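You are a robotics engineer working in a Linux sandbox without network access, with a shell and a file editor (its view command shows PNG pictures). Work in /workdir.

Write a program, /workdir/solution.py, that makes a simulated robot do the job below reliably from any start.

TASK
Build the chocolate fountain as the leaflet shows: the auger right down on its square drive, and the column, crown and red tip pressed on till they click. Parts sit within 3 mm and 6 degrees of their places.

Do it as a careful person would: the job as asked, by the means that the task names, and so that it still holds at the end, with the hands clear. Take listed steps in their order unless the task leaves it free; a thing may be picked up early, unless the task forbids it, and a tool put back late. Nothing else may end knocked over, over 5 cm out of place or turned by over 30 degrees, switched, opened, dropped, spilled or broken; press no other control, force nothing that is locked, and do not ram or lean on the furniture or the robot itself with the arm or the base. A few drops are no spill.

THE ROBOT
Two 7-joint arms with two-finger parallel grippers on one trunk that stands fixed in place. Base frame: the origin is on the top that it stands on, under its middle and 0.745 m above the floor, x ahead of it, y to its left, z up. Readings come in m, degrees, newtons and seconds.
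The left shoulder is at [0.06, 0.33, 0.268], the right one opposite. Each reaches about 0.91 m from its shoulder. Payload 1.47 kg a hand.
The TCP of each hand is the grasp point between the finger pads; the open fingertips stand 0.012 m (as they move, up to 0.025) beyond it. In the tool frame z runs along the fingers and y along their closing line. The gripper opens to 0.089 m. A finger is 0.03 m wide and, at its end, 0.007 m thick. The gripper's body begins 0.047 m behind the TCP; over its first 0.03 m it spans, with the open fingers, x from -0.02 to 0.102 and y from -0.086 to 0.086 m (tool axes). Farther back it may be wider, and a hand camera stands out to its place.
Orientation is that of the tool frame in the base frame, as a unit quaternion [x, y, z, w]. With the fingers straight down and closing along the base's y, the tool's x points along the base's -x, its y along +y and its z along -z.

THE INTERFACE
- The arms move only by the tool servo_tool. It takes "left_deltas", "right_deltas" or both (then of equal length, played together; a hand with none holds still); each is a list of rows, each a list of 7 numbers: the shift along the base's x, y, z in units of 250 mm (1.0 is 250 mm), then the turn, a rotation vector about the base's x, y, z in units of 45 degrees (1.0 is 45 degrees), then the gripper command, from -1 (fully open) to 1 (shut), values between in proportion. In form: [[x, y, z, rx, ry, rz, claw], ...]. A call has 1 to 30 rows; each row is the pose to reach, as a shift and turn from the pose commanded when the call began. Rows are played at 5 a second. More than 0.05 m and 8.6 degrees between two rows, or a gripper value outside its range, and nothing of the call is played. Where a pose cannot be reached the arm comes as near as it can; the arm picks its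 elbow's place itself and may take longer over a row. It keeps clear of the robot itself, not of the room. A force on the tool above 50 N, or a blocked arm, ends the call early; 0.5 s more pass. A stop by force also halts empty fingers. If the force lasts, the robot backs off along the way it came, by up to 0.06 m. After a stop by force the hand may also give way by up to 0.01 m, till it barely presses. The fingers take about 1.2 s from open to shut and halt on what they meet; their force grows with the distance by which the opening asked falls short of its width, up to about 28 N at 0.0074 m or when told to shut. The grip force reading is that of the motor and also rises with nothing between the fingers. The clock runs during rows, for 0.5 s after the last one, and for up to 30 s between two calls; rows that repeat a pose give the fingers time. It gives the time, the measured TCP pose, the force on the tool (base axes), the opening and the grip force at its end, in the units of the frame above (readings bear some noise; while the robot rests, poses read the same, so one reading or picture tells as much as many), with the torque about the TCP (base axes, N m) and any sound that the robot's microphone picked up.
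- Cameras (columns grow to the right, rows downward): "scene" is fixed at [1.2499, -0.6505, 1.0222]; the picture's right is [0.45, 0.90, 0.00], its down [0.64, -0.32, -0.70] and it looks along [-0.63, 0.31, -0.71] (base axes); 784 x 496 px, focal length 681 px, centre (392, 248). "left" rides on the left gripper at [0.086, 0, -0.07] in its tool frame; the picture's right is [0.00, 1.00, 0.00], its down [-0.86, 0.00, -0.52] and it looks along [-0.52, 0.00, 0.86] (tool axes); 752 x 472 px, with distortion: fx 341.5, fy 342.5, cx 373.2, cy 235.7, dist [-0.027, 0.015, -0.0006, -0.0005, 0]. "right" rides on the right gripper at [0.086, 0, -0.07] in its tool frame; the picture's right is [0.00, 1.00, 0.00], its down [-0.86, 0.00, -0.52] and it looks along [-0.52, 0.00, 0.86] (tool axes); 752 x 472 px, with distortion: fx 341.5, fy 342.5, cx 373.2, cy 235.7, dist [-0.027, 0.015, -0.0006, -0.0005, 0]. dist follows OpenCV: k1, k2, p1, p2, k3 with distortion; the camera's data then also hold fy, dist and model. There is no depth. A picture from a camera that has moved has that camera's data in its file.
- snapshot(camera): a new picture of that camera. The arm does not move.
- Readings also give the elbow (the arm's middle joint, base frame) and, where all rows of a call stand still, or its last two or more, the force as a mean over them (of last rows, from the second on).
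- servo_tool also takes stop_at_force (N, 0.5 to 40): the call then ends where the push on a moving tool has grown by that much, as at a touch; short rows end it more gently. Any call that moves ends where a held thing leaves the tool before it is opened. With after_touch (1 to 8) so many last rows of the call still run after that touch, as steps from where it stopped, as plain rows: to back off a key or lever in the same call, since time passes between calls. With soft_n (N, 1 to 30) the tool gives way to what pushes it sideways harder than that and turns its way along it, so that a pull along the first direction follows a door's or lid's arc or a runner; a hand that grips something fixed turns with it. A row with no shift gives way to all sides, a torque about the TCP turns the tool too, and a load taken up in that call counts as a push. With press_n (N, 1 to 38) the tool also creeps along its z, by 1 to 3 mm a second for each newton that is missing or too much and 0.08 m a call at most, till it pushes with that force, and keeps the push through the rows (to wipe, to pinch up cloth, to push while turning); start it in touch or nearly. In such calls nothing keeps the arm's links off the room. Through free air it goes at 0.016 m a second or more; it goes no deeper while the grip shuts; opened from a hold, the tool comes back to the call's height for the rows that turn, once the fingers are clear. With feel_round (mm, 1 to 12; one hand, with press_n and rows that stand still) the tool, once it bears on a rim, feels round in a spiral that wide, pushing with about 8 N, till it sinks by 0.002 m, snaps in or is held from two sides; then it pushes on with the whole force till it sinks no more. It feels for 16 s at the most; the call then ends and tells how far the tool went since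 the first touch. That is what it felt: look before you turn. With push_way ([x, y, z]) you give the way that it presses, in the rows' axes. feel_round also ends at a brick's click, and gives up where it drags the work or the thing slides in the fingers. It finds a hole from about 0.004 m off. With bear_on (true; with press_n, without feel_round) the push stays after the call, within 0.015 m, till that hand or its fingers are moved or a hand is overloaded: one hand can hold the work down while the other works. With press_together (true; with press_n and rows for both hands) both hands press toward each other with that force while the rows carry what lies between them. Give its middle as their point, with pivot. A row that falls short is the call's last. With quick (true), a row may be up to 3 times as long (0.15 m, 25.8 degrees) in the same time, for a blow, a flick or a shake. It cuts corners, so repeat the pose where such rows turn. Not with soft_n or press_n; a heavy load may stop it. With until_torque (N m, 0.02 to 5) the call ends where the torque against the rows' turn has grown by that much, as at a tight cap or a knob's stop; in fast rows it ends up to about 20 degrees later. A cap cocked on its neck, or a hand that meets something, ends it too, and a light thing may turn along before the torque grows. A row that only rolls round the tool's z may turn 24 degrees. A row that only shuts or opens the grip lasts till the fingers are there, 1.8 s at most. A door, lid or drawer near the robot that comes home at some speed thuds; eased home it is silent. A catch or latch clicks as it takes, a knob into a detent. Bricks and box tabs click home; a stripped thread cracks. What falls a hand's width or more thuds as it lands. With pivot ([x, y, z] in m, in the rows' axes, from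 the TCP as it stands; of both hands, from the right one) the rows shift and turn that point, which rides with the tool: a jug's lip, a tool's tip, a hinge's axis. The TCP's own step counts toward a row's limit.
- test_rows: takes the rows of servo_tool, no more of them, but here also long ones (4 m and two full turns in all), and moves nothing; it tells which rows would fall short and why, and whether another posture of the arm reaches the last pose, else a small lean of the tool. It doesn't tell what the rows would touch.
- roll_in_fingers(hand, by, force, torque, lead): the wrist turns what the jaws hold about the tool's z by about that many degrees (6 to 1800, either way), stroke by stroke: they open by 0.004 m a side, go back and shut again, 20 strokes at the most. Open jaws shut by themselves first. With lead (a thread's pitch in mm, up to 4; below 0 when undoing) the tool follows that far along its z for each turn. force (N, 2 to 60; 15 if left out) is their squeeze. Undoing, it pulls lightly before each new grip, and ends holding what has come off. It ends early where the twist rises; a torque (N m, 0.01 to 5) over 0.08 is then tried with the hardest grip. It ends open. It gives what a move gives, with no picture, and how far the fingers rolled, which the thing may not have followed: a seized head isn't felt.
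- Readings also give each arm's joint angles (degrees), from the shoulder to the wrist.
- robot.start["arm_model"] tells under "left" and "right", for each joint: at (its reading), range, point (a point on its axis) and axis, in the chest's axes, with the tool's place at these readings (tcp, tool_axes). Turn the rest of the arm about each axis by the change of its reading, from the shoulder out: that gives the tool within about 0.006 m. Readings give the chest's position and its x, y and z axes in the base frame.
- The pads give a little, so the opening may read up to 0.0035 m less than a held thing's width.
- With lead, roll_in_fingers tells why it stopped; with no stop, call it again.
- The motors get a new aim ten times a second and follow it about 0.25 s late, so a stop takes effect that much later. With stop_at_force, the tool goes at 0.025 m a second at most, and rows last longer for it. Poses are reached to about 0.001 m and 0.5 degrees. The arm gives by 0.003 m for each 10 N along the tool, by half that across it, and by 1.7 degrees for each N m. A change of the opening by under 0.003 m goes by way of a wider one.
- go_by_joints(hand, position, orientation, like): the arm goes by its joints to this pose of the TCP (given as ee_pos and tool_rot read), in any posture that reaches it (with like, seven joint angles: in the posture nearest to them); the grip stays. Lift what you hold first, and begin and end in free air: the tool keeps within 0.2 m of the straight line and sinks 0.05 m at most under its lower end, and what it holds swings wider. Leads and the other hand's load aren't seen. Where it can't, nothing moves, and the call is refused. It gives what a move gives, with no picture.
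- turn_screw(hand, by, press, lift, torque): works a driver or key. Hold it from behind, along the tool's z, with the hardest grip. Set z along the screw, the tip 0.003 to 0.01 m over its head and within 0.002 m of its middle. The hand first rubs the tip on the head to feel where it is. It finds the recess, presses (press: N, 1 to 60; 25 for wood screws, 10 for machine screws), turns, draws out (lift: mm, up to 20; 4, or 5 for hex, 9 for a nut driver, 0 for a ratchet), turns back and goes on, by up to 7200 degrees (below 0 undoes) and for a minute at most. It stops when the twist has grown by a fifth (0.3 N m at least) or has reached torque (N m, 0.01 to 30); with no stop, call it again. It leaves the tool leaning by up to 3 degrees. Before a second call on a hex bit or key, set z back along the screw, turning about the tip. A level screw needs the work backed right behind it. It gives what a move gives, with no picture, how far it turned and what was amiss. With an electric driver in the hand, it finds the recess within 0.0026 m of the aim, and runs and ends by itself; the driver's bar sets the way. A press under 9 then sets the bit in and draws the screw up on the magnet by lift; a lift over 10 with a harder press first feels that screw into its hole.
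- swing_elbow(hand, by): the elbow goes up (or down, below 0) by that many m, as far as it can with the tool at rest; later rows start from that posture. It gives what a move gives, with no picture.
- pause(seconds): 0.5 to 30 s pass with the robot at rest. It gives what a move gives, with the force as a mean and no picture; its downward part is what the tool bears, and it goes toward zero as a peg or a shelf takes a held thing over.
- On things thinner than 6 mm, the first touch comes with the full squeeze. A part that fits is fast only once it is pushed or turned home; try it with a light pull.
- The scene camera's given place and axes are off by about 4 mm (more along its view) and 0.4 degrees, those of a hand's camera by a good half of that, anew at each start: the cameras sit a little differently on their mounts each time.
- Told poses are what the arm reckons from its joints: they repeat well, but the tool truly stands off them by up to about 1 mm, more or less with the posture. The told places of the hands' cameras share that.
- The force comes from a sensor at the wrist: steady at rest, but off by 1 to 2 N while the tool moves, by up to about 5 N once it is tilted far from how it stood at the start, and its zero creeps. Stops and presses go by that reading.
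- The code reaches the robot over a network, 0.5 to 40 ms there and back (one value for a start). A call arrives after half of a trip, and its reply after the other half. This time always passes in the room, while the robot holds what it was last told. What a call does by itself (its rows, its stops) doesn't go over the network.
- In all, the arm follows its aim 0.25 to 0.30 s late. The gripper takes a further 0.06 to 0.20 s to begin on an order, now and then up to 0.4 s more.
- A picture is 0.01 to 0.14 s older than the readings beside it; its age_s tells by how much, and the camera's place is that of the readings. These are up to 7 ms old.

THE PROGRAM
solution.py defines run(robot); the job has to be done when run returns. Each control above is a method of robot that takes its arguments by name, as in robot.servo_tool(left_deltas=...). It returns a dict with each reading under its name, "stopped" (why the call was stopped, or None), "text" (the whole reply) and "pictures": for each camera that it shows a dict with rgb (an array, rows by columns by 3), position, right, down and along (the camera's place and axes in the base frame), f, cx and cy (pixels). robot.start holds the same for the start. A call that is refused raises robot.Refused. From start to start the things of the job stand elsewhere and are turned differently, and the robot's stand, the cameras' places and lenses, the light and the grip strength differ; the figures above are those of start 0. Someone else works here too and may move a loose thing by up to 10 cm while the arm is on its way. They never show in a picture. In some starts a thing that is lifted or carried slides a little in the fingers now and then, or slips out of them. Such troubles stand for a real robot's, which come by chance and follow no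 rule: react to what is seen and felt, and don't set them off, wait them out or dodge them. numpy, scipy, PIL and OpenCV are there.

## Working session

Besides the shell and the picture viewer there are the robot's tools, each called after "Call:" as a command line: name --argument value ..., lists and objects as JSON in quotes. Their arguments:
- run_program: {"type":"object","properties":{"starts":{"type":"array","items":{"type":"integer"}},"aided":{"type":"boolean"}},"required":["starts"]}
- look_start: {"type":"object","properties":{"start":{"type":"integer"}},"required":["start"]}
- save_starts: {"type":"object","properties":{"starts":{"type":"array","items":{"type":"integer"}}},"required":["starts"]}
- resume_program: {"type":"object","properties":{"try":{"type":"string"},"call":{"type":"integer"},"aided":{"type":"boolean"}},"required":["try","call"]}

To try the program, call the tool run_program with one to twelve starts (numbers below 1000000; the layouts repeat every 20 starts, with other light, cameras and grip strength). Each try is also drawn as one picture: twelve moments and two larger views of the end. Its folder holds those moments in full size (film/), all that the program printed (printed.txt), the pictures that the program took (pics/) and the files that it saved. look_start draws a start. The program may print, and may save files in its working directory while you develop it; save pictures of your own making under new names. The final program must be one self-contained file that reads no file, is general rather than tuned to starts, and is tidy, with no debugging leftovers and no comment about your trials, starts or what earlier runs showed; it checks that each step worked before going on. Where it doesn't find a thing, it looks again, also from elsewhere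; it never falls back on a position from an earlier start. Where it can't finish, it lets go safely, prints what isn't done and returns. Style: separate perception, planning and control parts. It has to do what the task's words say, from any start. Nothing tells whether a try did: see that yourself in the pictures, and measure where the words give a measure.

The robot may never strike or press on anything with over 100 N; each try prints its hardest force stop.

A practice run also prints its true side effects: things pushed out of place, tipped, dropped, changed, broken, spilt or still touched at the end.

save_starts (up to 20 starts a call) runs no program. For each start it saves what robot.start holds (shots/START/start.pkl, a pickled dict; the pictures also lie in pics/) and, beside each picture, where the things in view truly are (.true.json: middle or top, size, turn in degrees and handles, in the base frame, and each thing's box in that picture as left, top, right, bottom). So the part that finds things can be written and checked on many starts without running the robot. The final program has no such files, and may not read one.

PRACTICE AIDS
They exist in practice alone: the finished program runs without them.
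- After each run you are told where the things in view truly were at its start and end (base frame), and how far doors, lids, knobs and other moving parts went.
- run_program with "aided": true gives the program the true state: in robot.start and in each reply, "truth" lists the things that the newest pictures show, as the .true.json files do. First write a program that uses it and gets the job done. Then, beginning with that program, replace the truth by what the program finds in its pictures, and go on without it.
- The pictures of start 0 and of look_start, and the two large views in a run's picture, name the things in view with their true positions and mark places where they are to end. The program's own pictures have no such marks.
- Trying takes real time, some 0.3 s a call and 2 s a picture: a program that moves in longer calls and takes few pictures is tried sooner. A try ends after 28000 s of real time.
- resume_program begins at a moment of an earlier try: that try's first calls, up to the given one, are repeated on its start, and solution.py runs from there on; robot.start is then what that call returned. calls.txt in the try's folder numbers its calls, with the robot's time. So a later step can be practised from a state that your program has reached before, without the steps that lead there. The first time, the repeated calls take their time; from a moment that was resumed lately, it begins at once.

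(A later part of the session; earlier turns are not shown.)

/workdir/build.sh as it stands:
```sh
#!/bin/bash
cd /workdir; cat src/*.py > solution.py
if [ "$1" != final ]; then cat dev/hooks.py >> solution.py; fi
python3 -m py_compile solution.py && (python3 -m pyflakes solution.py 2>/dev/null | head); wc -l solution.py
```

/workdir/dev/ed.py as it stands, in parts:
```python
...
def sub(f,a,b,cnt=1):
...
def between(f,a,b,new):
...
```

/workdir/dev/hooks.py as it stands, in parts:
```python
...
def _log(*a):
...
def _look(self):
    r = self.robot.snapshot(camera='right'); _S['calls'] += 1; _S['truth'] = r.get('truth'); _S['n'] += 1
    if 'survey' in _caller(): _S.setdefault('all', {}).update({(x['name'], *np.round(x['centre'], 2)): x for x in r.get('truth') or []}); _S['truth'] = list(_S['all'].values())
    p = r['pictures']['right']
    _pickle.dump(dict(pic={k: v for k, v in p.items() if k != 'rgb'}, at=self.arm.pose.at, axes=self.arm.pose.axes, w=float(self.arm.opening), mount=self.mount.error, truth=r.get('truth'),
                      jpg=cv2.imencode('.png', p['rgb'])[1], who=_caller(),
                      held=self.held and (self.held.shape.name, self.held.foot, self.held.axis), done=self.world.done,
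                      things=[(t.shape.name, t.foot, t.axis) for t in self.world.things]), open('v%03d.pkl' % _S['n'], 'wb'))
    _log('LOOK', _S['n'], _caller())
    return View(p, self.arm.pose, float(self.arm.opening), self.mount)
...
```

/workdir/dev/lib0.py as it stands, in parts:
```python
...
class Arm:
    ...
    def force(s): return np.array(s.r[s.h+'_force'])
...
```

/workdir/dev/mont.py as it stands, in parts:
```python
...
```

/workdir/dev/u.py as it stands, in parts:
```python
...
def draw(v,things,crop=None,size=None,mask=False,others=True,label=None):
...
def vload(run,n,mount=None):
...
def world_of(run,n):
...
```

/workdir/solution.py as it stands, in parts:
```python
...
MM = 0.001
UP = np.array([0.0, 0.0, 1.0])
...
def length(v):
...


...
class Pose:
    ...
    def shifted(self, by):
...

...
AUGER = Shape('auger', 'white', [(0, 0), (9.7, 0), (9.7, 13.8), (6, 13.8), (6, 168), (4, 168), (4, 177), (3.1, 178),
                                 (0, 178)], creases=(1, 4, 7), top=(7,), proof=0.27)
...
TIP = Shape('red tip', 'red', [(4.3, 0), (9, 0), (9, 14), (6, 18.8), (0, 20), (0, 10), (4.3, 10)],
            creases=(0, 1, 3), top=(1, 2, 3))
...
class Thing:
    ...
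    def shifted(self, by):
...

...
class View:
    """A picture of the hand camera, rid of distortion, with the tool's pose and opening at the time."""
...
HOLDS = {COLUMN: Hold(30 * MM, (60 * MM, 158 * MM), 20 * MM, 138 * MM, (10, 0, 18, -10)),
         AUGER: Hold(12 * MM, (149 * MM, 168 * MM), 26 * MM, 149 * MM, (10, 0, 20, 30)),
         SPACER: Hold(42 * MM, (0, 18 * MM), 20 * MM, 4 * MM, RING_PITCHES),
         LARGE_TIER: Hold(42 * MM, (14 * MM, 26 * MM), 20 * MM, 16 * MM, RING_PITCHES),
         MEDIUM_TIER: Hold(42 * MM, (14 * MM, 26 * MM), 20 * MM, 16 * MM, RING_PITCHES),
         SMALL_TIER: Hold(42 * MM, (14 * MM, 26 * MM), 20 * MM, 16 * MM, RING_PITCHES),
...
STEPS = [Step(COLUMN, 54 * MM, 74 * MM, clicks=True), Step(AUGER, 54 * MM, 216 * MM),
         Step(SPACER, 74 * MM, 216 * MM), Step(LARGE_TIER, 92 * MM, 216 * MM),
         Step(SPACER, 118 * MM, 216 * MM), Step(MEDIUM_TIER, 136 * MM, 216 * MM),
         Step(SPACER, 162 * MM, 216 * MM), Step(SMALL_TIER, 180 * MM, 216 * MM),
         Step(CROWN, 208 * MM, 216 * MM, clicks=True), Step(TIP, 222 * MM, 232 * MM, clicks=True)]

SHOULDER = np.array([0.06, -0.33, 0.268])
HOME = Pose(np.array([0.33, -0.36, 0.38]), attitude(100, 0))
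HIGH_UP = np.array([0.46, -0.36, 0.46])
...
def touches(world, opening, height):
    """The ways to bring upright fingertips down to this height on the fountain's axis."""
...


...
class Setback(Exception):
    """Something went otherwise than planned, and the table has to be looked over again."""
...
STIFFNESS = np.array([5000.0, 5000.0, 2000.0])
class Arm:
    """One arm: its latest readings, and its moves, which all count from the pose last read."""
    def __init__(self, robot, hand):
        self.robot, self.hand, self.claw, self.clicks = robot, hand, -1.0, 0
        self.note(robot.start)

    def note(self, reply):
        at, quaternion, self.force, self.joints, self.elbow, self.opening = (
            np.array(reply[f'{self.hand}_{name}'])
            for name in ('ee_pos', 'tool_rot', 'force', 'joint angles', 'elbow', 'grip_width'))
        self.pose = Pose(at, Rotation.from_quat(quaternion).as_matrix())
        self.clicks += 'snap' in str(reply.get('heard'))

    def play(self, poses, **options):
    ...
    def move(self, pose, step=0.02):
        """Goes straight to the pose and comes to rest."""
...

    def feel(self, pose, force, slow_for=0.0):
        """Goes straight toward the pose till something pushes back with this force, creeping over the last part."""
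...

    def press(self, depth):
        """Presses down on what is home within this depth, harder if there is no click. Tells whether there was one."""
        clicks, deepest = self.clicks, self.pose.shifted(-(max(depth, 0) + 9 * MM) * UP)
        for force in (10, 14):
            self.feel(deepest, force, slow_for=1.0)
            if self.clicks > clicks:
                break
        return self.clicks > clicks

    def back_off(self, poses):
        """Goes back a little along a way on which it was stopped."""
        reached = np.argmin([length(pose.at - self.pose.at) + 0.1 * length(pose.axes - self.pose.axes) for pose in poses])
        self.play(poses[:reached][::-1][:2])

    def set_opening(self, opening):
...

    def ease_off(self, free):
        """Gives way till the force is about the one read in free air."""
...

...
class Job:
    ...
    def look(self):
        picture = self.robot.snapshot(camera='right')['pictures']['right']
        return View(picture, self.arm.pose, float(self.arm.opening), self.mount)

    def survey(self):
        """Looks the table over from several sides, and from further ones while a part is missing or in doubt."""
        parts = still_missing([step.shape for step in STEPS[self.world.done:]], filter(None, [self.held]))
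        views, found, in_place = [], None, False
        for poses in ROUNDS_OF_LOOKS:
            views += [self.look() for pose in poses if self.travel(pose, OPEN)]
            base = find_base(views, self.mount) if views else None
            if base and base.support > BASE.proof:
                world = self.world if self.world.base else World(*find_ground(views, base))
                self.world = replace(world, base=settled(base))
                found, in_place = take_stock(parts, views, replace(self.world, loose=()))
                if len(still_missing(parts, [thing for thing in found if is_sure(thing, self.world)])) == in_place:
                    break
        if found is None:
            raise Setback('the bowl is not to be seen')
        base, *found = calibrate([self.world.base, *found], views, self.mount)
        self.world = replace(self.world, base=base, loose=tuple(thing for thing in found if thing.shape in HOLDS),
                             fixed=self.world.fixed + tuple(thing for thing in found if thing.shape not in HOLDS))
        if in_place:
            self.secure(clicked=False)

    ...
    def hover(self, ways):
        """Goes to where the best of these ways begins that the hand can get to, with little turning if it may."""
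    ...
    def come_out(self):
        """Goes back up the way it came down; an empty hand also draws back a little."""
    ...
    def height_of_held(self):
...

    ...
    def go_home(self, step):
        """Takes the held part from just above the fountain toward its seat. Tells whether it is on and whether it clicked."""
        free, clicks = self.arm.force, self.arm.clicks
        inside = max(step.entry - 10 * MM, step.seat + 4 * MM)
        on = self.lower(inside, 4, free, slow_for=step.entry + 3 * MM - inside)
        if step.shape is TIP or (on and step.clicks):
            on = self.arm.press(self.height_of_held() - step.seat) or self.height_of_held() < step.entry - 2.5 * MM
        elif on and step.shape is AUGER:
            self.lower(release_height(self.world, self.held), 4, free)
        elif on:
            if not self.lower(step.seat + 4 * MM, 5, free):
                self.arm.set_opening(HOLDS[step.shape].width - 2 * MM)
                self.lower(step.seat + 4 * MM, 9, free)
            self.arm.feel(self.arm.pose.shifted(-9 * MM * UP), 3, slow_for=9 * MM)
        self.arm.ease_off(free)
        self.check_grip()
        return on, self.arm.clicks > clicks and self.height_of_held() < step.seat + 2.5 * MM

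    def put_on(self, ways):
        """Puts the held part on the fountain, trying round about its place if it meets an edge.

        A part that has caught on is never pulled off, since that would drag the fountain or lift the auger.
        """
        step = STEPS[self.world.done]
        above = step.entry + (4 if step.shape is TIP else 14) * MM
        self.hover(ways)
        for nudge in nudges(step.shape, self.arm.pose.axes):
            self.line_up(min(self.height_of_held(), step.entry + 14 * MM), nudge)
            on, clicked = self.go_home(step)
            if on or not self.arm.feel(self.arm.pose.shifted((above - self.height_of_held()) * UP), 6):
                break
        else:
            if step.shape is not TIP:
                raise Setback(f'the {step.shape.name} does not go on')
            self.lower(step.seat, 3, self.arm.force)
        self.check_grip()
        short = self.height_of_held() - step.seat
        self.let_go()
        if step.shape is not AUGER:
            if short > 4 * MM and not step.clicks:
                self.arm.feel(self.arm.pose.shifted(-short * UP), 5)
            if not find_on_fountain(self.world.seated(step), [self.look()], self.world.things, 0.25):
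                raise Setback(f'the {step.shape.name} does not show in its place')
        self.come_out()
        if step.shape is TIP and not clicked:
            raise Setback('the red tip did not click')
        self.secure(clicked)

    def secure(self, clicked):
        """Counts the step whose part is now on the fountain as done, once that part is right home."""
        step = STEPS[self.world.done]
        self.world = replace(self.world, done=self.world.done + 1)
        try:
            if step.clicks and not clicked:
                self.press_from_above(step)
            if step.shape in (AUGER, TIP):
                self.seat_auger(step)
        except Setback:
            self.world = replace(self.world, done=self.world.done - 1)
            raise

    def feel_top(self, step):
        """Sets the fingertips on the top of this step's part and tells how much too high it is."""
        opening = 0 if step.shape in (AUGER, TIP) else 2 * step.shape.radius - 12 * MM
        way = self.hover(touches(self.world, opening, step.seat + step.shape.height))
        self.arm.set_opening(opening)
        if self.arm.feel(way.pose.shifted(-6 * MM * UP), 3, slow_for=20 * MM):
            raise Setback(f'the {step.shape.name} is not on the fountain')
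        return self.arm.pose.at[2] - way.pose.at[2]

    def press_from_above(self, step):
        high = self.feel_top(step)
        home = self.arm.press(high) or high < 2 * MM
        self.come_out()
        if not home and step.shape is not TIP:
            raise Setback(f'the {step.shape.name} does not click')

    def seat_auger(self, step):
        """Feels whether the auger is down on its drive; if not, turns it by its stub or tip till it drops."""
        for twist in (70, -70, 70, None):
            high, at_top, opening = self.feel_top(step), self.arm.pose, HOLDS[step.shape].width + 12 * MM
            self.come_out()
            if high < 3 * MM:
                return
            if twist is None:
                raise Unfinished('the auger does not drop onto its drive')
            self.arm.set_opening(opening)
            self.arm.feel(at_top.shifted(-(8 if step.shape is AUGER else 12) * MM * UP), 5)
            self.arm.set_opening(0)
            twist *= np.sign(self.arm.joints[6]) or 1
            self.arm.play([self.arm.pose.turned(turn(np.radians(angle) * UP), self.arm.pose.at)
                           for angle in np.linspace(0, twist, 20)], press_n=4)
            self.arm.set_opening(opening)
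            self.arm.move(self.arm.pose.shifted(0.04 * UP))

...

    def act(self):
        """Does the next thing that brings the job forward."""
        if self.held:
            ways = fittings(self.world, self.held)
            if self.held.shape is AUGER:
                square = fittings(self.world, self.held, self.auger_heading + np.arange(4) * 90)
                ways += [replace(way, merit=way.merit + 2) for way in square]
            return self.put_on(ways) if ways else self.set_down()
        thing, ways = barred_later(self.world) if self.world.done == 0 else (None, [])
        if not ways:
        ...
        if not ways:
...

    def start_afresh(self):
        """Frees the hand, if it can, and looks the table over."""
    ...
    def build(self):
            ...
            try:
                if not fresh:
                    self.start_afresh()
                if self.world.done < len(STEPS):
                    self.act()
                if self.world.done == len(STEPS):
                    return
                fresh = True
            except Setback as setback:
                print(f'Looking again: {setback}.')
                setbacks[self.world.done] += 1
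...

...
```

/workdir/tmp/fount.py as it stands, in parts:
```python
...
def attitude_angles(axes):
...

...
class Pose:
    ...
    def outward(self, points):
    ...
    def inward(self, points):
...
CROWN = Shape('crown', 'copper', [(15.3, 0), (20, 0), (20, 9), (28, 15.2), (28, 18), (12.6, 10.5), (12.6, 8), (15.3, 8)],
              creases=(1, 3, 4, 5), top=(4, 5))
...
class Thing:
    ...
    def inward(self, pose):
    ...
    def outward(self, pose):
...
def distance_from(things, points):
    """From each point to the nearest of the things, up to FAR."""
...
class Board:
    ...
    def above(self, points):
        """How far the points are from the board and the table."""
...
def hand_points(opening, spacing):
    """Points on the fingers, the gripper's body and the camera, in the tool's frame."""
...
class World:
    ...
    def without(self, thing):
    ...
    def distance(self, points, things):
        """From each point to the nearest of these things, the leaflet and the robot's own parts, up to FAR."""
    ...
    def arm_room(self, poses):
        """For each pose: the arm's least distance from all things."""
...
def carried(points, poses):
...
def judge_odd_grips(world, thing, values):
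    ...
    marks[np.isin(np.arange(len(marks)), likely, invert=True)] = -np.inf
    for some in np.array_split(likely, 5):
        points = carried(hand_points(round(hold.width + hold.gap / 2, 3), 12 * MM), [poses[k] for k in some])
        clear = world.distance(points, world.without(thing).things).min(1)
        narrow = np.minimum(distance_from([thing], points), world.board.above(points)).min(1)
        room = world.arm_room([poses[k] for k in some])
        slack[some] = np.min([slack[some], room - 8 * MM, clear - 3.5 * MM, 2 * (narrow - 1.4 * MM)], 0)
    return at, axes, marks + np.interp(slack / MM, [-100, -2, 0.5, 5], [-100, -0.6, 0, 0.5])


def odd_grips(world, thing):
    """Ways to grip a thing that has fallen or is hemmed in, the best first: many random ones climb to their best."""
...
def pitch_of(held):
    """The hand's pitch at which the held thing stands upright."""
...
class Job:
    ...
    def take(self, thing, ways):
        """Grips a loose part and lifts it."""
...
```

```bash
cd /workdir && cp -r src src_v8 && cat dev/ed.py && cat > tmp/e1.py <<'EOF'
import sys; sys.path.insert(0, 'dev')
from ed import *
sub(D, '''        self.robot, self.hand, self.claw, self.clicks = robot, hand, -1.0, 0
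        self.note(robot.start)
''', '''        self.robot, self.hand, self.claw = robot, hand, -1.0
        self.latched = 0        # how many parts were heard to click home and not to pop loose again
        self.note(robot.start)

    def listen(self, reply):
        sounds = str(reply.get('heard'))
        self.latched += sounds.count('snap') - sounds.count('pop')
''')
sub(D, '''        self.clicks += 'snap' in str(reply.get('heard'))
''', '''        self.listen(reply)
''')
between(D, '    def press(self, depth):', '    def back_off(', '''    def press(self, depth, free, latched):
        """Presses down bit by bit on what is home within this depth, till so many parts are latched. Tells if they are.

        The hand gives way sideways all the while, since a sideways push up here levers the column out of its catch.
        """
        deepest = self.pose.shifted(-(max(depth, 0) + 4 * MM) * UP)
        if self.force[2] - free[2] < 2:
            self.feel(deepest, 2, slow_for=1.0)
        for _ in range(40):
            push = self.force - free
            if self.latched >= latched or push[2] > 18 or self.pose.at[2] < deepest.at[2]:
                break
            self.move(self.pose.shifted(push * [1, 1, 0] * (length(push[:2]) > 1.5) / STIFFNESS - 1.2 * MM * UP))
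        return self.latched >= latched

''')
sub(D, '''        picture = self.robot.snapshot(camera='right')['pictures']['right']
        return View(picture, self.arm.pose, float(self.arm.opening), self.mount)
''', '''        reply = self.robot.snapshot(camera='right')
        self.arm.listen(reply)
        return View(reply['pictures']['right'], self.arm.pose, float(self.arm.opening), self.mount)
''')
sub(D, 'self.secure(clicked=False)', 'self.secure()')
sub(D, '''        """Takes the held part from just above the fountain toward its seat. Tells whether it is on and whether it clicked."""
        free, clicks = self.arm.force, self.arm.clicks
''', '''        """Takes the held part from just above the fountain toward its seat. Tells whether it is on."""
        free = self.arm.force
''')
sub(D, '''            on = self.arm.press(self.height_of_held() - step.seat) or self.height_of_held() < step.entry - 2.5 * MM
''', '''            clicked = self.arm.press(self.height_of_held() - step.seat, free, latches(self.world.done + 1))
            on = clicked or self.height_of_held() < step.entry - 2.5 * MM
''')
sub(D, '''        return on, self.arm.clicks > clicks and self.height_of_held() < step.seat + 2.5 * MM
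''', '''        return on
''')
sub(D, '''            on, clicked = self.go_home(step)
            if on or not''', '''            if self.go_home(step) or not''')
sub(D, '''        if step.shape is TIP and not clicked:
            raise Setback('the red tip did not click')
        self.secure(clicked)

    def secure(self, clicked):
''', '''        if step.shape is TIP and self.arm.latched < latches(self.world.done + 1):
            raise Setback('the red tip did not click')
        self.secure()

    def secure(self):
''')
sub(D, '''            if step.clicks and not clicked:
                self.press_from_above(step)
''', '''            if step.clicks and self.arm.latched < latches(self.world.done):
                self.press_from_above(step)
''')
between(D, '    def feel_top(self, step):', '    def seat_auger(', '''    def feel_top(self, step):
        """Sets the fingertips on the top of this step's part. Tells how much too high it is, and the force in free air."""
        opening = 0 if step.shape in (AUGER, TIP) else 2 * step.shape.radius - 12 * MM
        way = self.hover(touches(self.world, opening, step.seat + step.shape.height))
        self.arm.set_opening(opening)
        free = self.arm.force
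        if self.arm.feel(way.pose.shifted(-6 * MM * UP), 3, slow_for=20 * MM):
            raise Setback(f'the {step.shape.name} is not on the fountain')
        return self.arm.pose.at[2] - way.pose.at[2], free

    def press_from_above(self, step):
        clicked = self.arm.press(*self.feel_top(step), latches(self.world.done))
        self.come_out()
        if not clicked:
            raise Setback(f'the {step.shape.name} does not click')

''')
sub(D, '''            high, at_top, opening = self.feel_top(step), self.arm.pose, HOLDS[step.shape].width + 12 * MM
''', '''            (high, _), at_top, opening = self.feel_top(step), self.arm.pose, HOLDS[step.shape].width + 12 * MM
''')
sub(D, '''    def act(self):
        """Does the next thing that brings the job forward."""
''', '''    def check_latches(self):
        """Counts the last step as not done after all if a part has popped loose since its click."""
        done = self.world.done
        if self.arm.latched < latches(done) and STEPS[done - 1].clicks:
            self.world = replace(self.world, done=done - 1)
            raise Setback('a part has popped loose')

    def act(self):
        """Does the next thing that brings the job forward."""
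''')
sub(D, '''            try:
                if not fresh:
                    self.start_afresh()
                if self.world.done < len(STEPS):
                    self.act()
                if self.world.done == len(STEPS):
                    return
                fresh = True
''', '''            try:
                self.check_latches()
                if self.world.done == len(STEPS):
                    return
                if fresh:
                    self.act()
                else:
                    self.start_afresh()
                fresh = True
''')
sub(C, '''
SHOULDER = np''', '''

def latches(done):
    """How many parts have clicked once so many steps are done."""
    return sum(step.clicks for step in STEPS[:done])


SHOULDER = np''')
sub('dev/hooks.py', "    p = r['pictures']['right']\n", "    p = r['pictures']['right']; self.arm.listen(r)\n    if r.get('heard'): _log('HEARD in snapshot', r['heard'])\n")
EOF
python3 tmp/e1.py && ./build.sh final && cat >> solution.py <<'EOF'

def run(robot):
    np.set_printoptions(precision=1, suppress=True)
    note = Arm.note
    def n(self, r):
        note(self, r); print('  ', self.pose.at * 1e3, self.force, r.get('heard') or '', (r.get('stopped') or '')[:20])
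    Arm.note = n
    arm = Arm(robot, 'right'); arm.claw = 1; free = arm.force
    print(arm.press(0.012, free, 1))
    arm.ease_off(free)
    print(list(robot.snapshot(camera='right')))
EOF
sed -n 72,77p runs/018_start207/log.txt | cut -c1-200; sed -n 325,330p runs/018_start207/log.txt | cut -c1-200
```

```text
A,B,B2,C,D=('/workdir/src/'+n for n in ('a_head.py','b_perception.py','b_perception2.py','c_planning.py','d_control.py'))
def sub(f,a,b,cnt=1):
    s=open(f).read(); assert s.count(a)>=1,(f,a); open(f,'w').write(s.replace(a,b) if cnt==0 else s.replace(a,b,cnt))
def between(f,a,b,new):
    s=open(f).read(); i=s.index(a); j=s.index(b,i+1) if b else len(s); open(f,'w').write(s[:i]+new+s[j:])
2114 solution.py
100.3 #47    locate find_fountain<find_fountain<line_up base@[ 490.5 -255.    10. ] t0.0 s0.67 moved [ 0.  -0.1 -0. ] 0.0deg
100.3 #47    fountain base@[ 490.5 -255.    10. ] t0.0 s0.74 s0.67
101.7 #48 move<line_up<put_on [ 491.1 -256.   263.4] [-149.9    9.8   -0.5] F [-0.4 -0.3 -0.7] w29.9 q   foot[ 490.  -256.4   98. ]  
104.5 #49 feel<lower<go_home [ 491.7 -255.9  239.5] [-149.9    9.8   -0.5] F [-0.3  0.  -1. ] w29.9 q   foot[ 490.6 -256.3   74.1]  
107.3 #50 feel<press<go_home [ 491.6 -255.6  229.3] [-149.9    9.8   -0.5] F [-0.4  0.2 -2. ] w29.9 q   foot[ 490.5 -256.    63.9] stopped in row 12 (right hand): the force on the tool changed by as m
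108.5 #51 set_opening<let_go<put_on [ 491.7 -255.6  229.3] [-149.9    9.8   -0.5] F [-0.2  0.2  0. ] w40.3 q    
395.0 #223    locate find_fountain<find_fountain<line_up small tier@[ 491.2 -254.6  189.7] t0.0 s0.57 moved [ 0.3  0.5 -0.3] 0.0deg
395.0 #223    fountain base@[ 491.  -254.7    9.9] t0.0 s0.74 s0.57
396.5 #224 move<line_up<put_on [ 489.9 -255.7  268.4] [135.    0.5   0.1] F [-0.5 -0.1 -0.4] w54.0 q   foot[ 490.9 -254.5  240.3]  
398.5 #225 feel<lower<go_home [ 490.5 -255.9  249.9] [135.    0.5   0.1] F [-0.8 -0.7  0.1] w54.0 q   foot[ 491.5 -254.7  221.8]  
400.7 #226 feel<press<go_home [ 490.1 -256.1  245.9] [135.    0.3   0.2] F [-1.2 -0.7  0.7] w54.0 q   foot[ 491.1 -255.   217.8] stopped in row 9 (right hand): the force on the tool changed by as muc 
401.9 #227 set_opening<let_go<put_on [ 490.6 -255.2  245.9] [135.    0.3   0.2] F [-0.3 -0.3  0.2] w65.9 q    
```

Call:
resume_program --try "018_start207" --call 49

```text
start 207: the program ran to its end; ended at 110 s after 5 calls; force stops 0; side effects: choc column is still touched; picture: runs/029_start207/film.png
truly, at the start (base frame, m): white auger middle [0.72, -0.085, 0.099], turned 0.0 degrees; brown spacer middle [0.357, -0.289, 0.019], turned 175.0 degrees; large fountain tier middle [0.38, -0.1, 0.023], turned 0.0 degrees; brown spacer middle [0.152, -0.122, 0.009], turned 85.0 degrees; medium fountain tier middle [0.781, -0.291, 0.023], turned -108.0 degrees; brown spacer middle [0.81, -0.163, 0.016], turned -92.0 degrees; small fountain tier middle [0.252, -0.125, 0.023], turned 174.0 degrees; fountain column middle [0.311, -0.235, 0.091], turned -174.0 degrees; copper crown middle [0.645, -0.305, 0.019], turned 0.0 degrees; red auger tip middle [0.678, -0.13, 0.02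], turned 45.0 degrees; chocolate fountain leaflet middle [0.511, 0.141, 0.133], turned 4.0 degrees; chocolate fountain base middle [0.49, -0.255, 0.052], turned 0.0 degrees; blue party board middle [0.49, -0.195, 0.028], turned 0.0 degrees
truly, at the end (base frame, m): white auger middle [0.72, -0.085, 0.099], turned 0.0 degrees; brown spacer middle [0.357, -0.289, 0.019], turned 175.0 degrees; large fountain tier middle [0.38, -0.1, 0.023], turned 0.0 degrees; brown spacer middle [0.152, -0.122, 0.009], turned 85.0 degrees; medium fountain tier middle [0.781, -0.291, 0.023], turned -108.0 degrees; brown spacer middle [0.603, -0.101, 0.019], turned -151.0 degrees; small fountain tier middle [0.252, -0.125, 0.023], turned 174.0 degrees; fountain column middle [0.49, -0.255, 0.145], turned -174.0 degrees; copper crown middle [0.645, -0.305, 0.019], turned 0.0 degrees; red auger tip middle [0.678, -0.13, 0.02], turned 45.0 degrees; chocolate fountain base middle [0.49, -0.255, 0.052], turned 0.0 degrees; blue party board middle [0.49, -0.195, 0.028], turned 0.0 degrees; chocolate fountain leaflet middle [0.511, 0.141, 0.133], turned 4.0 degrees
   [ 491.5 -255.9  239.7] [-0.3  0.  -1. ]  
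   [ 491.7 -255.9  230.4] [-0.4  0.2  0.7]  stopped in row 9 (ri
   [ 491.9 -255.9  230.2] [-0.5  0.2  2.7]  
   [ 491.7 -255.8  229.5] [-1.3 -0.1  3.1] snap 
True
   [ 491.6 -255.8  229.5] [-0.2  0.1  0.6]  
['stopped', 'text', 'taken', 'pictures']
```

Call:
resume_program --try "018_start207" --call 225

```text
start 207: the program ran to its end; ended at 400 s after 2 calls; force stops 0; side effects: choc crown is still touched; picture: runs/030_start207/film.png
truly, at the start (base frame, m): white auger middle [0.72, -0.085, 0.099], turned 0.0 degrees; brown spacer middle [0.357, -0.289, 0.019], turned 175.0 degrees; large fountain tier middle [0.38, -0.1, 0.023], turned 0.0 degrees; brown spacer middle [0.152, -0.122, 0.009], turned 85.0 degrees; medium fountain tier middle [0.781, -0.291, 0.023], turned -108.0 degrees; brown spacer middle [0.81, -0.163, 0.016], turned -92.0 degrees; small fountain tier middle [0.252, -0.125, 0.023], turned 174.0 degrees; fountain column middle [0.311, -0.235, 0.091], turned -174.0 degrees; copper crown middle [0.645, -0.305, 0.019], turned 0.0 degrees; red auger tip middle [0.678, -0.13, 0.02], turned 45.0 degrees; chocolate fountain leaflet middle [0.511, 0.141, 0.133], turned 4.0 degrees; chocolate fountain base middle [0.49, -0.255, 0.052], turned 0.0 degrees; blue party board middle [0.49, -0.195, 0.028], turned 0.0 degrees
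truly, at the end (base frame, m): white auger middle [0.49, -0.255, 0.153], turned 90.0 degrees; large fountain tier middle [0.491, -0.255, 0.115], turned 0.0 degrees; medium fountain tier middle [0.49, -0.255, 0.159], turned -108.0 degrees; brown spacer middle [0.49, -0.255, 0.093], turned -150.0 degrees; small fountain tier middle [0.491, -0.255, 0.203], turned 158.0 degrees; fountain column middle [0.49, -0.255, 0.145], turned -174.0 degrees; copper crown middle [0.49, -0.255, 0.227], turned 0.0 degrees; red auger tip middle [0.678, -0.13, 0.02], turned 45.0 degrees; chocolate fountain base middle [0.49, -0.255, 0.052], turned 0.0 degrees; blue party board middle [0.49, -0.195, 0.028], turned 0.0 degrees; chocolate fountain leaflet middle [0.511, 0.141, 0.133], turned 4.0 degrees
   [ 490.4 -255.8  249.9] [-0.8 -0.7  0.1]  
   [ 490.1 -256.1  246. ] [-1.5 -0.9 -0.9] snap stopped in row 6 (ri
True
['stopped', 'text', 'taken', 'pictures']
```

```bash
cd /workdir && cat dev/u.py | head -60; grep -n "FORCED\|HEARD\|SETBACK\|HOVER\|LOOK 8[6-9]\|LOOK 9[0-2]" runs/022_start3187/log.txt | tail -32 | cut -c1-220
```

```text
import sys,pickle,glob,time,json,types
sys.path.insert(0,'/workdir/dev')
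from mont import grid
def src(): return ''.join(open(f).read() for f in sorted(glob.glob('/workdir/src/*.py')))
open('/workdir/tmp/fount.py','w').write(src()); sys.path.insert(0,'/workdir/tmp')
import fount
from fount import *
np.set_printoptions(precision=2,suppress=True,linewidth=200)
CAMAX=np.array([[0,1,0],[-0.856,0,-0.517],[-0.517,0,0.856]]).T
def mkview(pic,w,mount):
    A=np.array([pic[k] for k in('right','down','along')]).T; R=Rotation.from_matrix(A@CAMAX.T).as_matrix()
    return View(pic,Pose(np.array(pic['position'])-R@CAMERA,R),w,mount)
def old(run,n,w,mount): return mkview(pickle.load(open(f'/workdir/runs/{run}/{n}.pkl','rb'))[0],w,mount)
def draw(v,things,crop=None,size=None,mask=False,others=True,label=None):
    im=(255*(v.rgb[...,::-1]/255)**0.8).astype(np.uint8).copy()
    if mask: im[cv2.morphologyEx(v.fingers.astype(np.uint8),cv2.MORPH_GRADIENT,np.ones((2,2)))>0]=(255,0,255)
    P=[contour(t,v,[o for o in things if o is not t] if others else ())[1] for t in things]
    lo=np.zeros(2,int); hi=v.size; f=1
    if crop is not None:
        t=crop; A=v.project(t.middle+np.array([[a*t.shape.radius,b*t.shape.radius,c*t.shape.height/2] for a in(-1,1) for b in(-1,1) for c in(-1,1)])@np.array([*across(t.axis),t.axis]))
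        c=(A.min(0)+A.max(0))/2; h=min((A.max(0)-A.min(0)).max()/2+6,300); lo=(c-h).astype(int); hi=lo+int(2*h); f=size/int(2*h)
        im=cv2.warpAffine(im,np.array([[f,0,(0.5-lo[0])*f-0.5],[0,f,(0.5-lo[1])*f-0.5]]),(size,size),flags=cv2.INTER_CUBIC)
    for p in P:
        for q in ((p-lo+0.5)*f-0.5).clip(-99,9999): cv2.circle(im,(int(q[0]*16),int(q[1]*16)),14,(0,255,0),-1,cv2.LINE_AA,4)
    im=im[::-1,::-1].copy()
    if label: cv2.putText(im,label,(4,16),0,0.5,(0,0,255),1)
    return im
NAMES={'white auger':AUGER,'brown spacer':SPACER,'large fountain tier':LARGE_TIER,'medium fountain tier':MEDIUM_TIER,'small fountain tier':SMALL_TIER,'fountain column':COLUMN,'copper crown':CROWN,'red auger tip':TIP,'chocolate fountain base':BASE}
def survey(n):
    d=pickle.load(open(f'/workdir/data/survey_{n}.pkl','rb')); m=Mount()
    views=[mkview(v[0],OPEN,m) for v in d['views']]; T={}
    for tl in [d['start']['truth'],d['scene'][1]]+[v[2] for v in d['views']]:
        for t in tl: T[(t['name'],round(t['centre'][0],2),round(t['centre'][1],2))]=t
    return views,m,list(T.values())
def true_thing(t):
    s=NAMES[t['name']]; return Thing(s,np.array(t['centre'])-UP*s.height/2)
ALL=sorted(int(f.split('_')[-1][:-4]) for f in glob.glob('/workdir/data/survey_*.pkl'))
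def layout(n):
    T={}
    for f in glob.glob(f'/workdir/shots/{n}/pics/*.true.json'):
        for t in json.load(open(f))['things']: T[(t['name'],round(t['centre'][0],2),round(t['centre'][1],2))]=t
    T=list(T.values()); b=true_thing([t for t in T if t['name']=='chocolate fountain base'][0]); c=b.foot[:2]+[0,0.06]
    B=Board(c,0,(0.62,0.31)); lf=([t for t in T if 'leaflet' in t['name']] or [dict(centre=[0.6,0.12,0],yaw=0)])[0]
    low=np.array([0,-0.55]); P=ground_grid(low,(1.15,0.2),0.002); L=(P[...,:2]-lf['centre'][:2])@np.array([level(lf['yaw'])[:2],level(lf['yaw']+90)[:2]]).T
    S=Leaflet((np.array(lf['centre'])-0.0965*level(lf['yaw']+90))[:2],lf['yaw']); loose=[]
    for t in T:
        if t['name'] in NAMES and NAMES[t['name']] is not BASE:
            s=NAMES[t['name']]; m=np.array(t['centre']); ax=UP.copy()
            if t['tilt']>2: ax=B.beyond(m)[1]*np.sin(np.radians(t['tilt']))+UP*np.cos(np.radians(t['tilt']))
            th=Thing(s,m-ax*s.height/2,ax)
            if t['tilt']>2: th=Thing(s,th.foot*[1,1,0]+UP*s.foot_radius*np.sin(np.radians(t['tilt'])),ax)
            loose.append(th)
    return World(B,S,b,0,tuple(loose),(Thing(CUP,np.r_[c+[.23,.11],.01]),Thing(PEG,np.r_[c+[-.2,-.11],.01])))
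SH={s.name:s for s in (BASE,COLUMN,AUGER,SPACER,LARGE_TIER,MEDIUM_TIER,SMALL_TIER,CROWN,TIP,CUP,PEG)}
def vload(run,n,mount=None):
    d=pickle.load(open(f'/workdir/runs/{run}/v{n:03d}.pkl','rb'))
    if mount is None: mount=Mount(); mount.error=d['mount'].copy()
    v=View(dict(d['pic'],rgb=cv2.imdecode(d['jpg'],1)),Pose(d['at'],d['axes']),d['w'],mount)
    d['things']=[Thing(SH[a],b,c) for a,b,c in d['things']]
    d['held']=d['held'] and Thing(SH[d['held'][0]],*d['held'][1:])
253:328.7 #173 SETBACK the spacer is not in the fingers
278:361.6 #187 HOVER take k 0 merit 1.94 slack 10.1
288:372.5 #194 HOVER put_on k 8 merit 2.00 slack 11.2
309:398.1 #209 HOVER take k 0 merit 1.89 slack 11.4
319:409.1 #216 HOVER put_on k 0 merit 2.00 slack 18.2
334:425.2 #225 HOVER take k 0 merit 1.00 slack 3.6
345:436.7 #233 HOVER put_on k 1 merit 2.00 slack 12.6
360:451.4 #242 HOVER take k 0 merit 2.00 slack 13.2
369:462.3 #249 HOVER put_on k 5 merit 2.00 slack 19.2
385:476.6 #259 HOVER take k 0 merit 2.00 slack 18.0
396:488.3 #267 HOVER put_on k 5 merit 2.00 slack 22.0
403:494.1 #271 feel<press<go_home [ 489.6 -255.1  246.1] [135.1  -0.    0.1] F [-0.5 -0.2  0.8] w53.9 q   foot[ 491.1 -253.3  217.9] stopped in row 9 (right hand): the force on the tool changed by as muc HEARD snap
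412:502.4 #277 HOVER take k 0 merit 1.90 slack 12.1
422:513.6 #284 HOVER  k 0 merit 2.00 slack 3.8
424:514.7 #285 FORCED DROP red tip near [ 483.6 -262.4  278. ]
429:519.7 #289 SETBACK the red tip is not in the fingers
487:606.9 #335 HOVER take k 0 merit -1.56 slack 0.5
493:610.9 #338 SETBACK the hand met something on its way to the red tip
553:702.2 #386 HOVER take k 0 merit -1.78 slack 0.0
559:706.4 #389 SETBACK the hand met something on its way to the red tip
569:719.7 #399 LOOK 86 survey<start_afresh
572:722.6 #402 LOOK 87 survey<start_afresh
574:725.8 #404 LOOK 88 survey<start_afresh
584:741.7 #405 HOVER take k 0 merit -2.06 slack -0.5
585:741.7 #406 LOOK 89 sight<take
590:745.9 #409 LOOK 90 sight<take
593:751.6 #410 set_opening<take [ 468.8 -270.5  257.8] [102.2  13.  -33. ] F [-4.1  0.2  5.1] w22.7 q    HEARD pop
597:758.3 #413 HOVER put_on k 0 merit 1.95 slack 1.6
598:758.3 #414 LOOK 91 line_up<put_on
606:766.9 #418 feel<press<go_home [ 495.8 -233.1  254.8] [ 78.3 -83.8   3.2] F [-2.2 -1.6  2.2] w17.1 q   foot[ 493.  -252.5  232.5] stopped in row 10 (right hand): the force on the tool changed by as mu HEARD snap
608:768.0 #420 LOOK 92 put_on
613:773.5 #422 HOVER feel_top<seat_auger<secure k 1 merit 2.00 slack 21.2
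```

```bash
cd /workdir && sed -n 575,597p runs/022_start3187/log.txt | cut -c1-220; sed -n 60,80p dev/u.py; cat > tmp/t1.py <<'EOF'
import sys; sys.path.insert(0,'dev')
from u import *
ims=[]
for n in (89,90):
    v,d=vload('022_start3187',n)
    ims.append(draw(v,[t for t in d['things'] if t.shape in (TIP,CROWN)]))
cv2.imwrite('tmp/o.png',np.hstack(ims))
EOF
OMP_NUM_THREADS=1 python3 tmp/t1.py
```

```text
725.8 #404    locate find_on_fountain<find_on_fountain<take_stock red tip@[ 489.3 -251.9  229.9] t0.0 s0.21 err[10.3  2.1  0.9] tt99 moved [-1.4  2.9 -2.1] 0.0deg
725.8 #404    on fountain red tip False
725.8 #404    fallen red tip red tip@[ 479.  -245.   239.1] t100.1 s0.54 err[ 0.3 -0.9 -1.6] tt99
725.8 #404 SURVEY mount [-0.4  0.7  4.9] [0.4 0.7 0.2] done 9
725.8 #404     base@[ 490.7 -254.7   10. ] t0.0 s0.60 err[ 0.7  0.3 -0.5] tt0
725.8 #404     red tip@[ 479.1 -244.9  239.2] t99.9 s0.57 err[ 0.4 -0.7 -1.5] tt99
725.8 #404     peg@[ 291.6 -304.9   10. ] t0.0 s0.61
725.8 #404     cup@[721.9 -85.7  10. ] t0.0 s0.52
741.7 #405 follow<travel<hover [ 469.8 -269.   314.5] [101.5  12.1 -32.7] F [0.3 0.6 0.6] w38.5 q [27, -38, -22, 147, 0, 36, 88]   
741.7 #405 HOVER take k 0 merit -2.06 slack -0.5
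741.7 #406 LOOK 89 sight<take
741.7 #406    locate find_near<sight<take red tip@[ 478.7 -245.1  240. ] t100.4 s0.72 err[ 0.2 -0.9 -0.8] tt99 moved [-0.2 -0.2  0.7] 0.8deg
741.7 #406    locate find_near<sight<take red tip@[ 479.6 -262.5  237.5] t76.0 s0.41 err[-0.2  1.1  0.9] tt99 moved [-0.6  1.9  2.4] 4.9deg
742.8 #407 move<take [ 469.9 -269.3  314.6] [102.1  12.5 -33.1] F [0.3 0.2 0.5] w38.5 q    
745.9 #408 feel<take [ 469.6 -270.4  254.8] [102.   12.9 -32.7] F [0.2 0.5 0.6] w38.5 q    
745.9 #409 LOOK 90 sight<take
745.9 #409    locate find_near<sight<take red tip@[ 478.8 -244.7  239.5] t99.7 s0.51 err[ 0.2 -0.6 -1.2] tt99 moved [ 0.   0.3 -0.3] 0.7deg
745.9 #409    locate find_near<sight<take red tip@[ 481.6 -260.6  235.7] t68.4 s0.31 err[-0.2  2.3  0.4] tt99 moved [-0.4  3.2  1.2] 18.1deg
751.6 #410 set_opening<take [ 468.8 -270.5  257.8] [102.2  13.  -33. ] F [-4.1  0.2  5.1] w22.7 q    HEARD pop
753.0 #411 move<come_out<take [ 469.5 -270.3  312. ] [102.   12.8 -32.8] F [0.1 0.4 0.2] w21.7 q   foot[ 479.3 -244.5  293.5]  
757.4 #412 follow<travel<hover [ 494.9 -233.9  282.4] [ 76.4 -75.5  -2.8] F [-1.8 -0.9  1.1] w21.3 q [23, 33, 19, 85, -54, 127, 141]  foot[ 491.  -255.6  257.6]  
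758.3 #413 follow<travel<hover [ 497.1 -230.9  277.8] [ 75.2 -82.4   0. ] F [-2.  -1.5  1.1] w21.3 q [26, 40, 16, 78, -56, 134, 140]  foot[ 490.7 -255.   255.8]  
758.3 #413 HOVER put_on k 0 merit 1.95 slack 1.6
    d['held']=d['held'] and Thing(SH[d['held'][0]],*d['held'][1:])
    d['true']=[true_thing(t) for t in d['truth'] or [] if t['name'] in NAMES and t['tilt']==0 and t['name']!='white auger' and t['foot_top_z'][0]<0.012]
    return v,d
def nviews(run): return len(glob.glob(f'/workdir/runs/{run}/v*.pkl'))
def world_of(run,n):
    v,d=vload(run,n); L=layout(int(run.split('start')[1])%20); T=d['things']; k=1+d['done']
    return replace(L,base=T[0],done=d['done'],loose=tuple(t for t in T[k:] if t.shape in HOLDS),fixed=tuple(t for t in T[k:] if t.shape not in HOLDS)),d
def profile(world,poses,roll,points):
    comfort, room = leeways(poses,roll).min(1),world.arm_room(poses); swept = carried(points, poses)
    clear = np.minimum(world.distance(swept, world.things), world.board.above(swept)).min(1)
    print(' comfort',comfort.astype(int),'\n room',(room*1e3).astype(int),'\n clear',(clear*1e3).astype(int))
```

View /workdir/tmp/o.png

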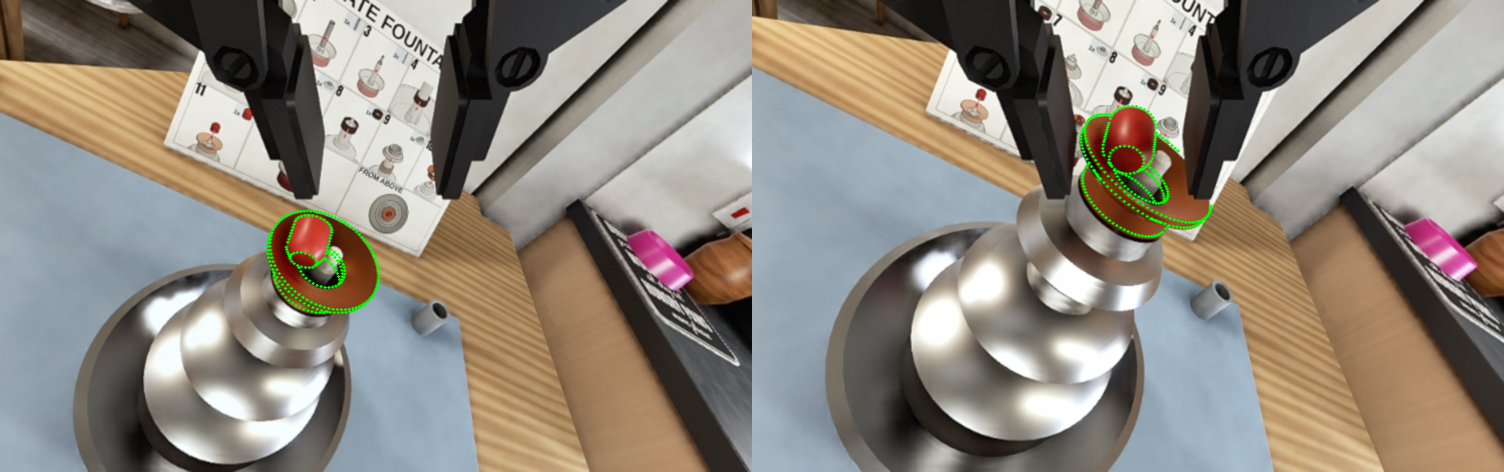

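```bash
cd /workdir && cat > tmp/e2.py <<'EOF'
import sys; sys.path.insert(0, 'dev')
from ed import *
sub(C, '''    for some in np.array_split(likely, 5):
        points = carried(hand_points(round(hold.width + hold.gap / 2, 3), 12 * MM), [poses[k] for k in some])
        clear = world.distance(points, world.without(thing).things).min(1)
        narrow = np.minimum(distance_from([thing], points), world.board.above(points)).min(1)
        room = world.arm_room([poses[k] for k in some])
        slack[some] = np.min([slack[some], room - 8 * MM, clear - 3.5 * MM, 2 * (narrow - 1.4 * MM)], 0)
''', '''    opening, others = round(hold.width + hold.gap / 2, 3), world.without(thing).things
    closing = np.vstack([hand_points(width, 4 * MM) for width in (opening, hold.width)])
    for some in np.array_split(likely, 5):
        chosen = [poses[k] for k in some]
        points = carried(hand_points(opening, 12 * MM), chosen)
        clear, room = world.distance(points, others).min(1), world.arm_room(chosen)
        narrow = np.minimum(distance_from([thing], points), world.board.above(points)).min(1)
        at_tips = distance_from(others, carried(closing[closing[:, 2] > 0], chosen)).min(1)
        slack[some] = np.min([slack[some], room - 8 * MM, clear - 3.5 * MM, 2 * (np.minimum(narrow, at_tips) - 1.4 * MM)], 0)
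''')
EOF
cat > tmp/t2.py <<'EOF'
import sys,re; sys.path.insert(0,'dev')
from u import *
for run in ('022_start3187','022_start3181','022_start3184','022_start3193','022_start3196','022_start3162','022_start3165','022_start3171','022_start3178'):
    L=open(f'runs/{run}/log.txt').read().split('FORCED DROP')[1]
    for n in [int(x) for x in re.findall(r'HOVER take.*\n.*LOOK (\d+) sight',L)][:3]:
        w,d=world_of(run,n)
        th=[t for t in w.loose if t.shape is STEPS[w.done].shape][0]
        if th.tilt<20 and th.foot[2]<0.02: continue
        t0=time.time(); G=odd_grips(w,th)
        print(run,n,th.shape.name,th.foot*1e3,'tilt %.0f'%th.tilt,len(G),'%.1fs'%(time.time()-t0))
        for g in G[:2]:
            o=w.without(th).things; f=lambda op: distance_from(o,g.pose.outward(hand_points(round(op,3),0.002))).min()*1e3
            print('    merit %.2f slack %.1f'%(g.merit,g.slack*1e3),attitude_angles(g.pose.axes).round(),'open %.0f: %.1f closed: %.1f'%(g.opening*1e3,f(g.opening),f(HOLDS[th.shape].width)), 'pitch %.0f'%pitch_of(th.inward(g.pose)))
EOF
OMP_NUM_THREADS=1 python3 tmp/t2.py; python3 tmp/e2.py; echo ------; OMP_NUM_THREADS=1 python3 tmp/t2.py
```

```text
022_start3187 72 red tip [ 478.39 -244.72  239.75] tilt 98 12 2.5s
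    merit -1.56 slack 0.5 [100.  11. -34.] open 38: 3.2 closed: -2.5 pitch -83
    merit -1.64 slack 0.8 [101.  12. -41.] open 38: 3.5 closed: -2.5 pitch -81
022_start3187 83 red tip [ 478.98 -244.58  239.75] tilt 99 9 2.5s
    merit -1.78 slack 0.0 [103.  13. -35.] open 38: 2.8 closed: -2.5 pitch -80
    merit -1.93 slack -1.0 [107.  22. -34.] open 38: 2.5 closed: -4.0 pitch -71
022_start3187 89 red tip [ 479.1  -244.88  239.21] tilt 100 4 2.5s
    merit -2.06 slack -0.5 [101.  12. -33.] open 38: 2.5 closed: -3.0 pitch -83
    merit -2.35 slack -4.2 [ 95.  12. -15.] open 38: -2.1 closed: -6.0 pitch -87
022_start3181 58 red tip [ 596.38 -270.32  231.24] tilt 25 12 2.4s
    merit -0.47 slack 0.8 [-92. -44.   8.] open 28: 4.3 closed: 1.1 pitch -66
    merit -0.50 slack 0.5 [132. -66.   8.] open 28: 4.0 closed: 0.7 pitch -42
022_start3184 63 red tip [ 492.66 -257.19  240.6 ] tilt 93 4 2.4s
    merit -0.94 slack -2.1 [129.  11.  -0.] open 38: 1.4 closed: -0.7 pitch -82
    merit -1.22 slack -3.0 [127.  29.   2.] open 38: 0.5 closed: -1.8 pitch -64
022_start3193 51 red tip [ 604.67 -244.99  236.65] tilt 52 12 2.4s
    merit -0.39 slack -0.7 [76. 58.  2.] open 38: 2.5 closed: -1.0 pitch 6
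    merit -0.42 slack -0.7 [76. 61.  1.] open 38: 2.5 closed: -1.0 pitch 9
022_start3196 60 red tip [ 498.02 -244.92  234.41] tilt 32 12 2.3s
    merit -0.61 slack 1.1 [-63.   0. -12.] open 38: 4.6 closed: 2.5 pitch 31
    merit -0.64 slack 1.1 [110.  -1.  14.] open 38: 4.6 closed: 3.0 pitch -30
022_start3162 55 crown [ 582.38 -136.05   27.8 ] tilt 178 11 2.5s
    merit -8.52 slack -2.1 [158. -65.  -1.] open 66: 5.5 closed: 9.0 pitch 116
    merit -8.70 slack -2.0 [159. -63.  -1.] open 66: 4.5 closed: 8.5 pitch 118
022_start3165 47 crown [ 639.86 -355.51    7.79] tilt 22 12 2.3s
    merit 0.66 slack 7.2 [-100.  -49.   -7.] open 66: 17.5 closed: 17.5 pitch -27
    merit 0.65 slack 7.2 [-116.  -57.  -16.] open 66: 15.0 closed: 15.5 pitch -37
022_start3171 59 crown [ 490.77 -258.63  221.58] tilt 23 12 2.2s
    merit 0.68 slack 17.6 [-48.   4.   4.] open 76: 24.1 closed: 13.1 pitch 27
    merit 0.68 slack 17.8 [-74.  -1.  -7.] open 76: 23.4 closed: 13.0 pitch 22
022_start3178 44 crown [ 535.43 -249.73  221.24] tilt 23 12 2.2s
    merit 0.68 slack 17.3 [-90. -45.  25.] open 76: 20.8 closed: 11.3 pitch -62
    merit 0.68 slack 16.8 [-90. -38.  21.] open 76: 20.9 closed: 12.0 pitch -56
------
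022_start3187 72 red tip [ 478.39 -244.72  239.75] tilt 98 5 2.9s
    merit -5.51 slack -1.6 [100.  10. -41.] open 38: 3.8 closed: -2.5 pitch -83
    merit -5.66 slack 0.4 [ 91.  16. -32.] open 38: 2.8 closed: -2.2 pitch -83
022_start3187 83 red tip [ 478.98 -244.58  239.75] tilt 99 2 2.9s
    merit -5.60 slack 0.0 [100.  10. -35.] open 38: 2.5 closed: -2.5 pitch -85
    merit -6.14 slack -0.4 [101.  10. -42.] open 38: 3.2 closed: -2.7 pitch -83
022_start3187 89 red tip [ 479.1  -244.88  239.21] tilt 100 4 2.9s
    merit -5.71 slack 0.0 [ 93.  11. -36.] open 38: 2.7 closed: -2.5 pitch -88
    merit -6.20 slack 0.0 [ 93.  13. -30.] open 38: 2.1 closed: -2.5 pitch -87
022_start3181 58 red tip [ 596.38 -270.32  231.24] tilt 25 12 2.8s
    merit -0.50 slack 0.5 [-82. -39.   5.] open 28: 4.0 closed: 2.6 pitch -64
    merit -0.50 slack 0.2 [-65.   2.  -1.] open 28: 3.1 closed: 2.0 pitch -23
022_start3184 63 red tip [ 492.66 -257.19  240.6 ] tilt 93 12 2.8s
    merit -1.00 slack -1.9 [124.   8.  -0.] open 28: 0.7 closed: -0.5 pitch -85
    merit -1.27 slack -1.9 [-53. -68.   2.] open 28: 1.4 closed: 3.2 pitch 25
022_start3193 51 red tip [ 604.67 -244.99  236.65] tilt 52 9 2.8s
    merit -0.56 slack -0.6 [70. 60.  7.] open 38: 2.9 closed: -1.0 pitch 9
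    merit -0.64 slack 0.0 [ 68. -16.  10.] open 28: 2.5 closed: 1.4 pitch -66
022_start3196 60 red tip [ 498.02 -244.92  234.41] tilt 32 11 2.8s
    merit -0.43 slack 0.8 [166. -23. -19.] open 28: 3.5 closed: 1.4 pitch -48
    merit -0.52 slack -0.3 [161. -30. -19.] open 28: 3.0 closed: 1.4 pitch -57
022_start3162 55 crown [ 582.38 -136.05   27.8 ] tilt 178 11 2.8s
    merit -8.52 slack -2.1 [158. -65.  -1.] open 66: 5.5 closed: 9.0 pitch 116
    merit -8.70 slack -2.0 [159. -63.  -1.] open 66: 4.5 closed: 8.5 pitch 118
022_start3165 47 crown [ 639.86 -355.51    7.79] tilt 22 12 2.7s
    merit 0.66 slack 7.2 [-100.  -49.   -7.] open 66: 17.5 closed: 17.5 pitch -27
    merit 0.65 slack 7.2 [-116.  -57.  -16.] open 66: 15.0 closed: 15.5 pitch -37
022_start3171 59 crown [ 490.77 -258.63  221.58] tilt 23 12 2.8s
    merit 0.68 slack 17.6 [-48.   4.   4.] open 76: 24.1 closed: 13.1 pitch 27
    merit 0.68 slack 17.8 [-74.  -1.  -7.] open 76: 23.4 closed: 13.0 pitch 22
022_start3178 44 crown [ 535.43 -249.73  221.24] tilt 23 12 3.0s
    merit 0.68 slack 17.3 [-90. -45.  25.] open 76: 20.8 closed: 11.3 pitch -62
    merit 0.68 slack 16.8 [-90. -38.  21.] open 76: 20.9 closed: 12.0 pitch -56
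```

```bash
cd /workdir && ./build.sh
```

```text
2257 solution.py
```

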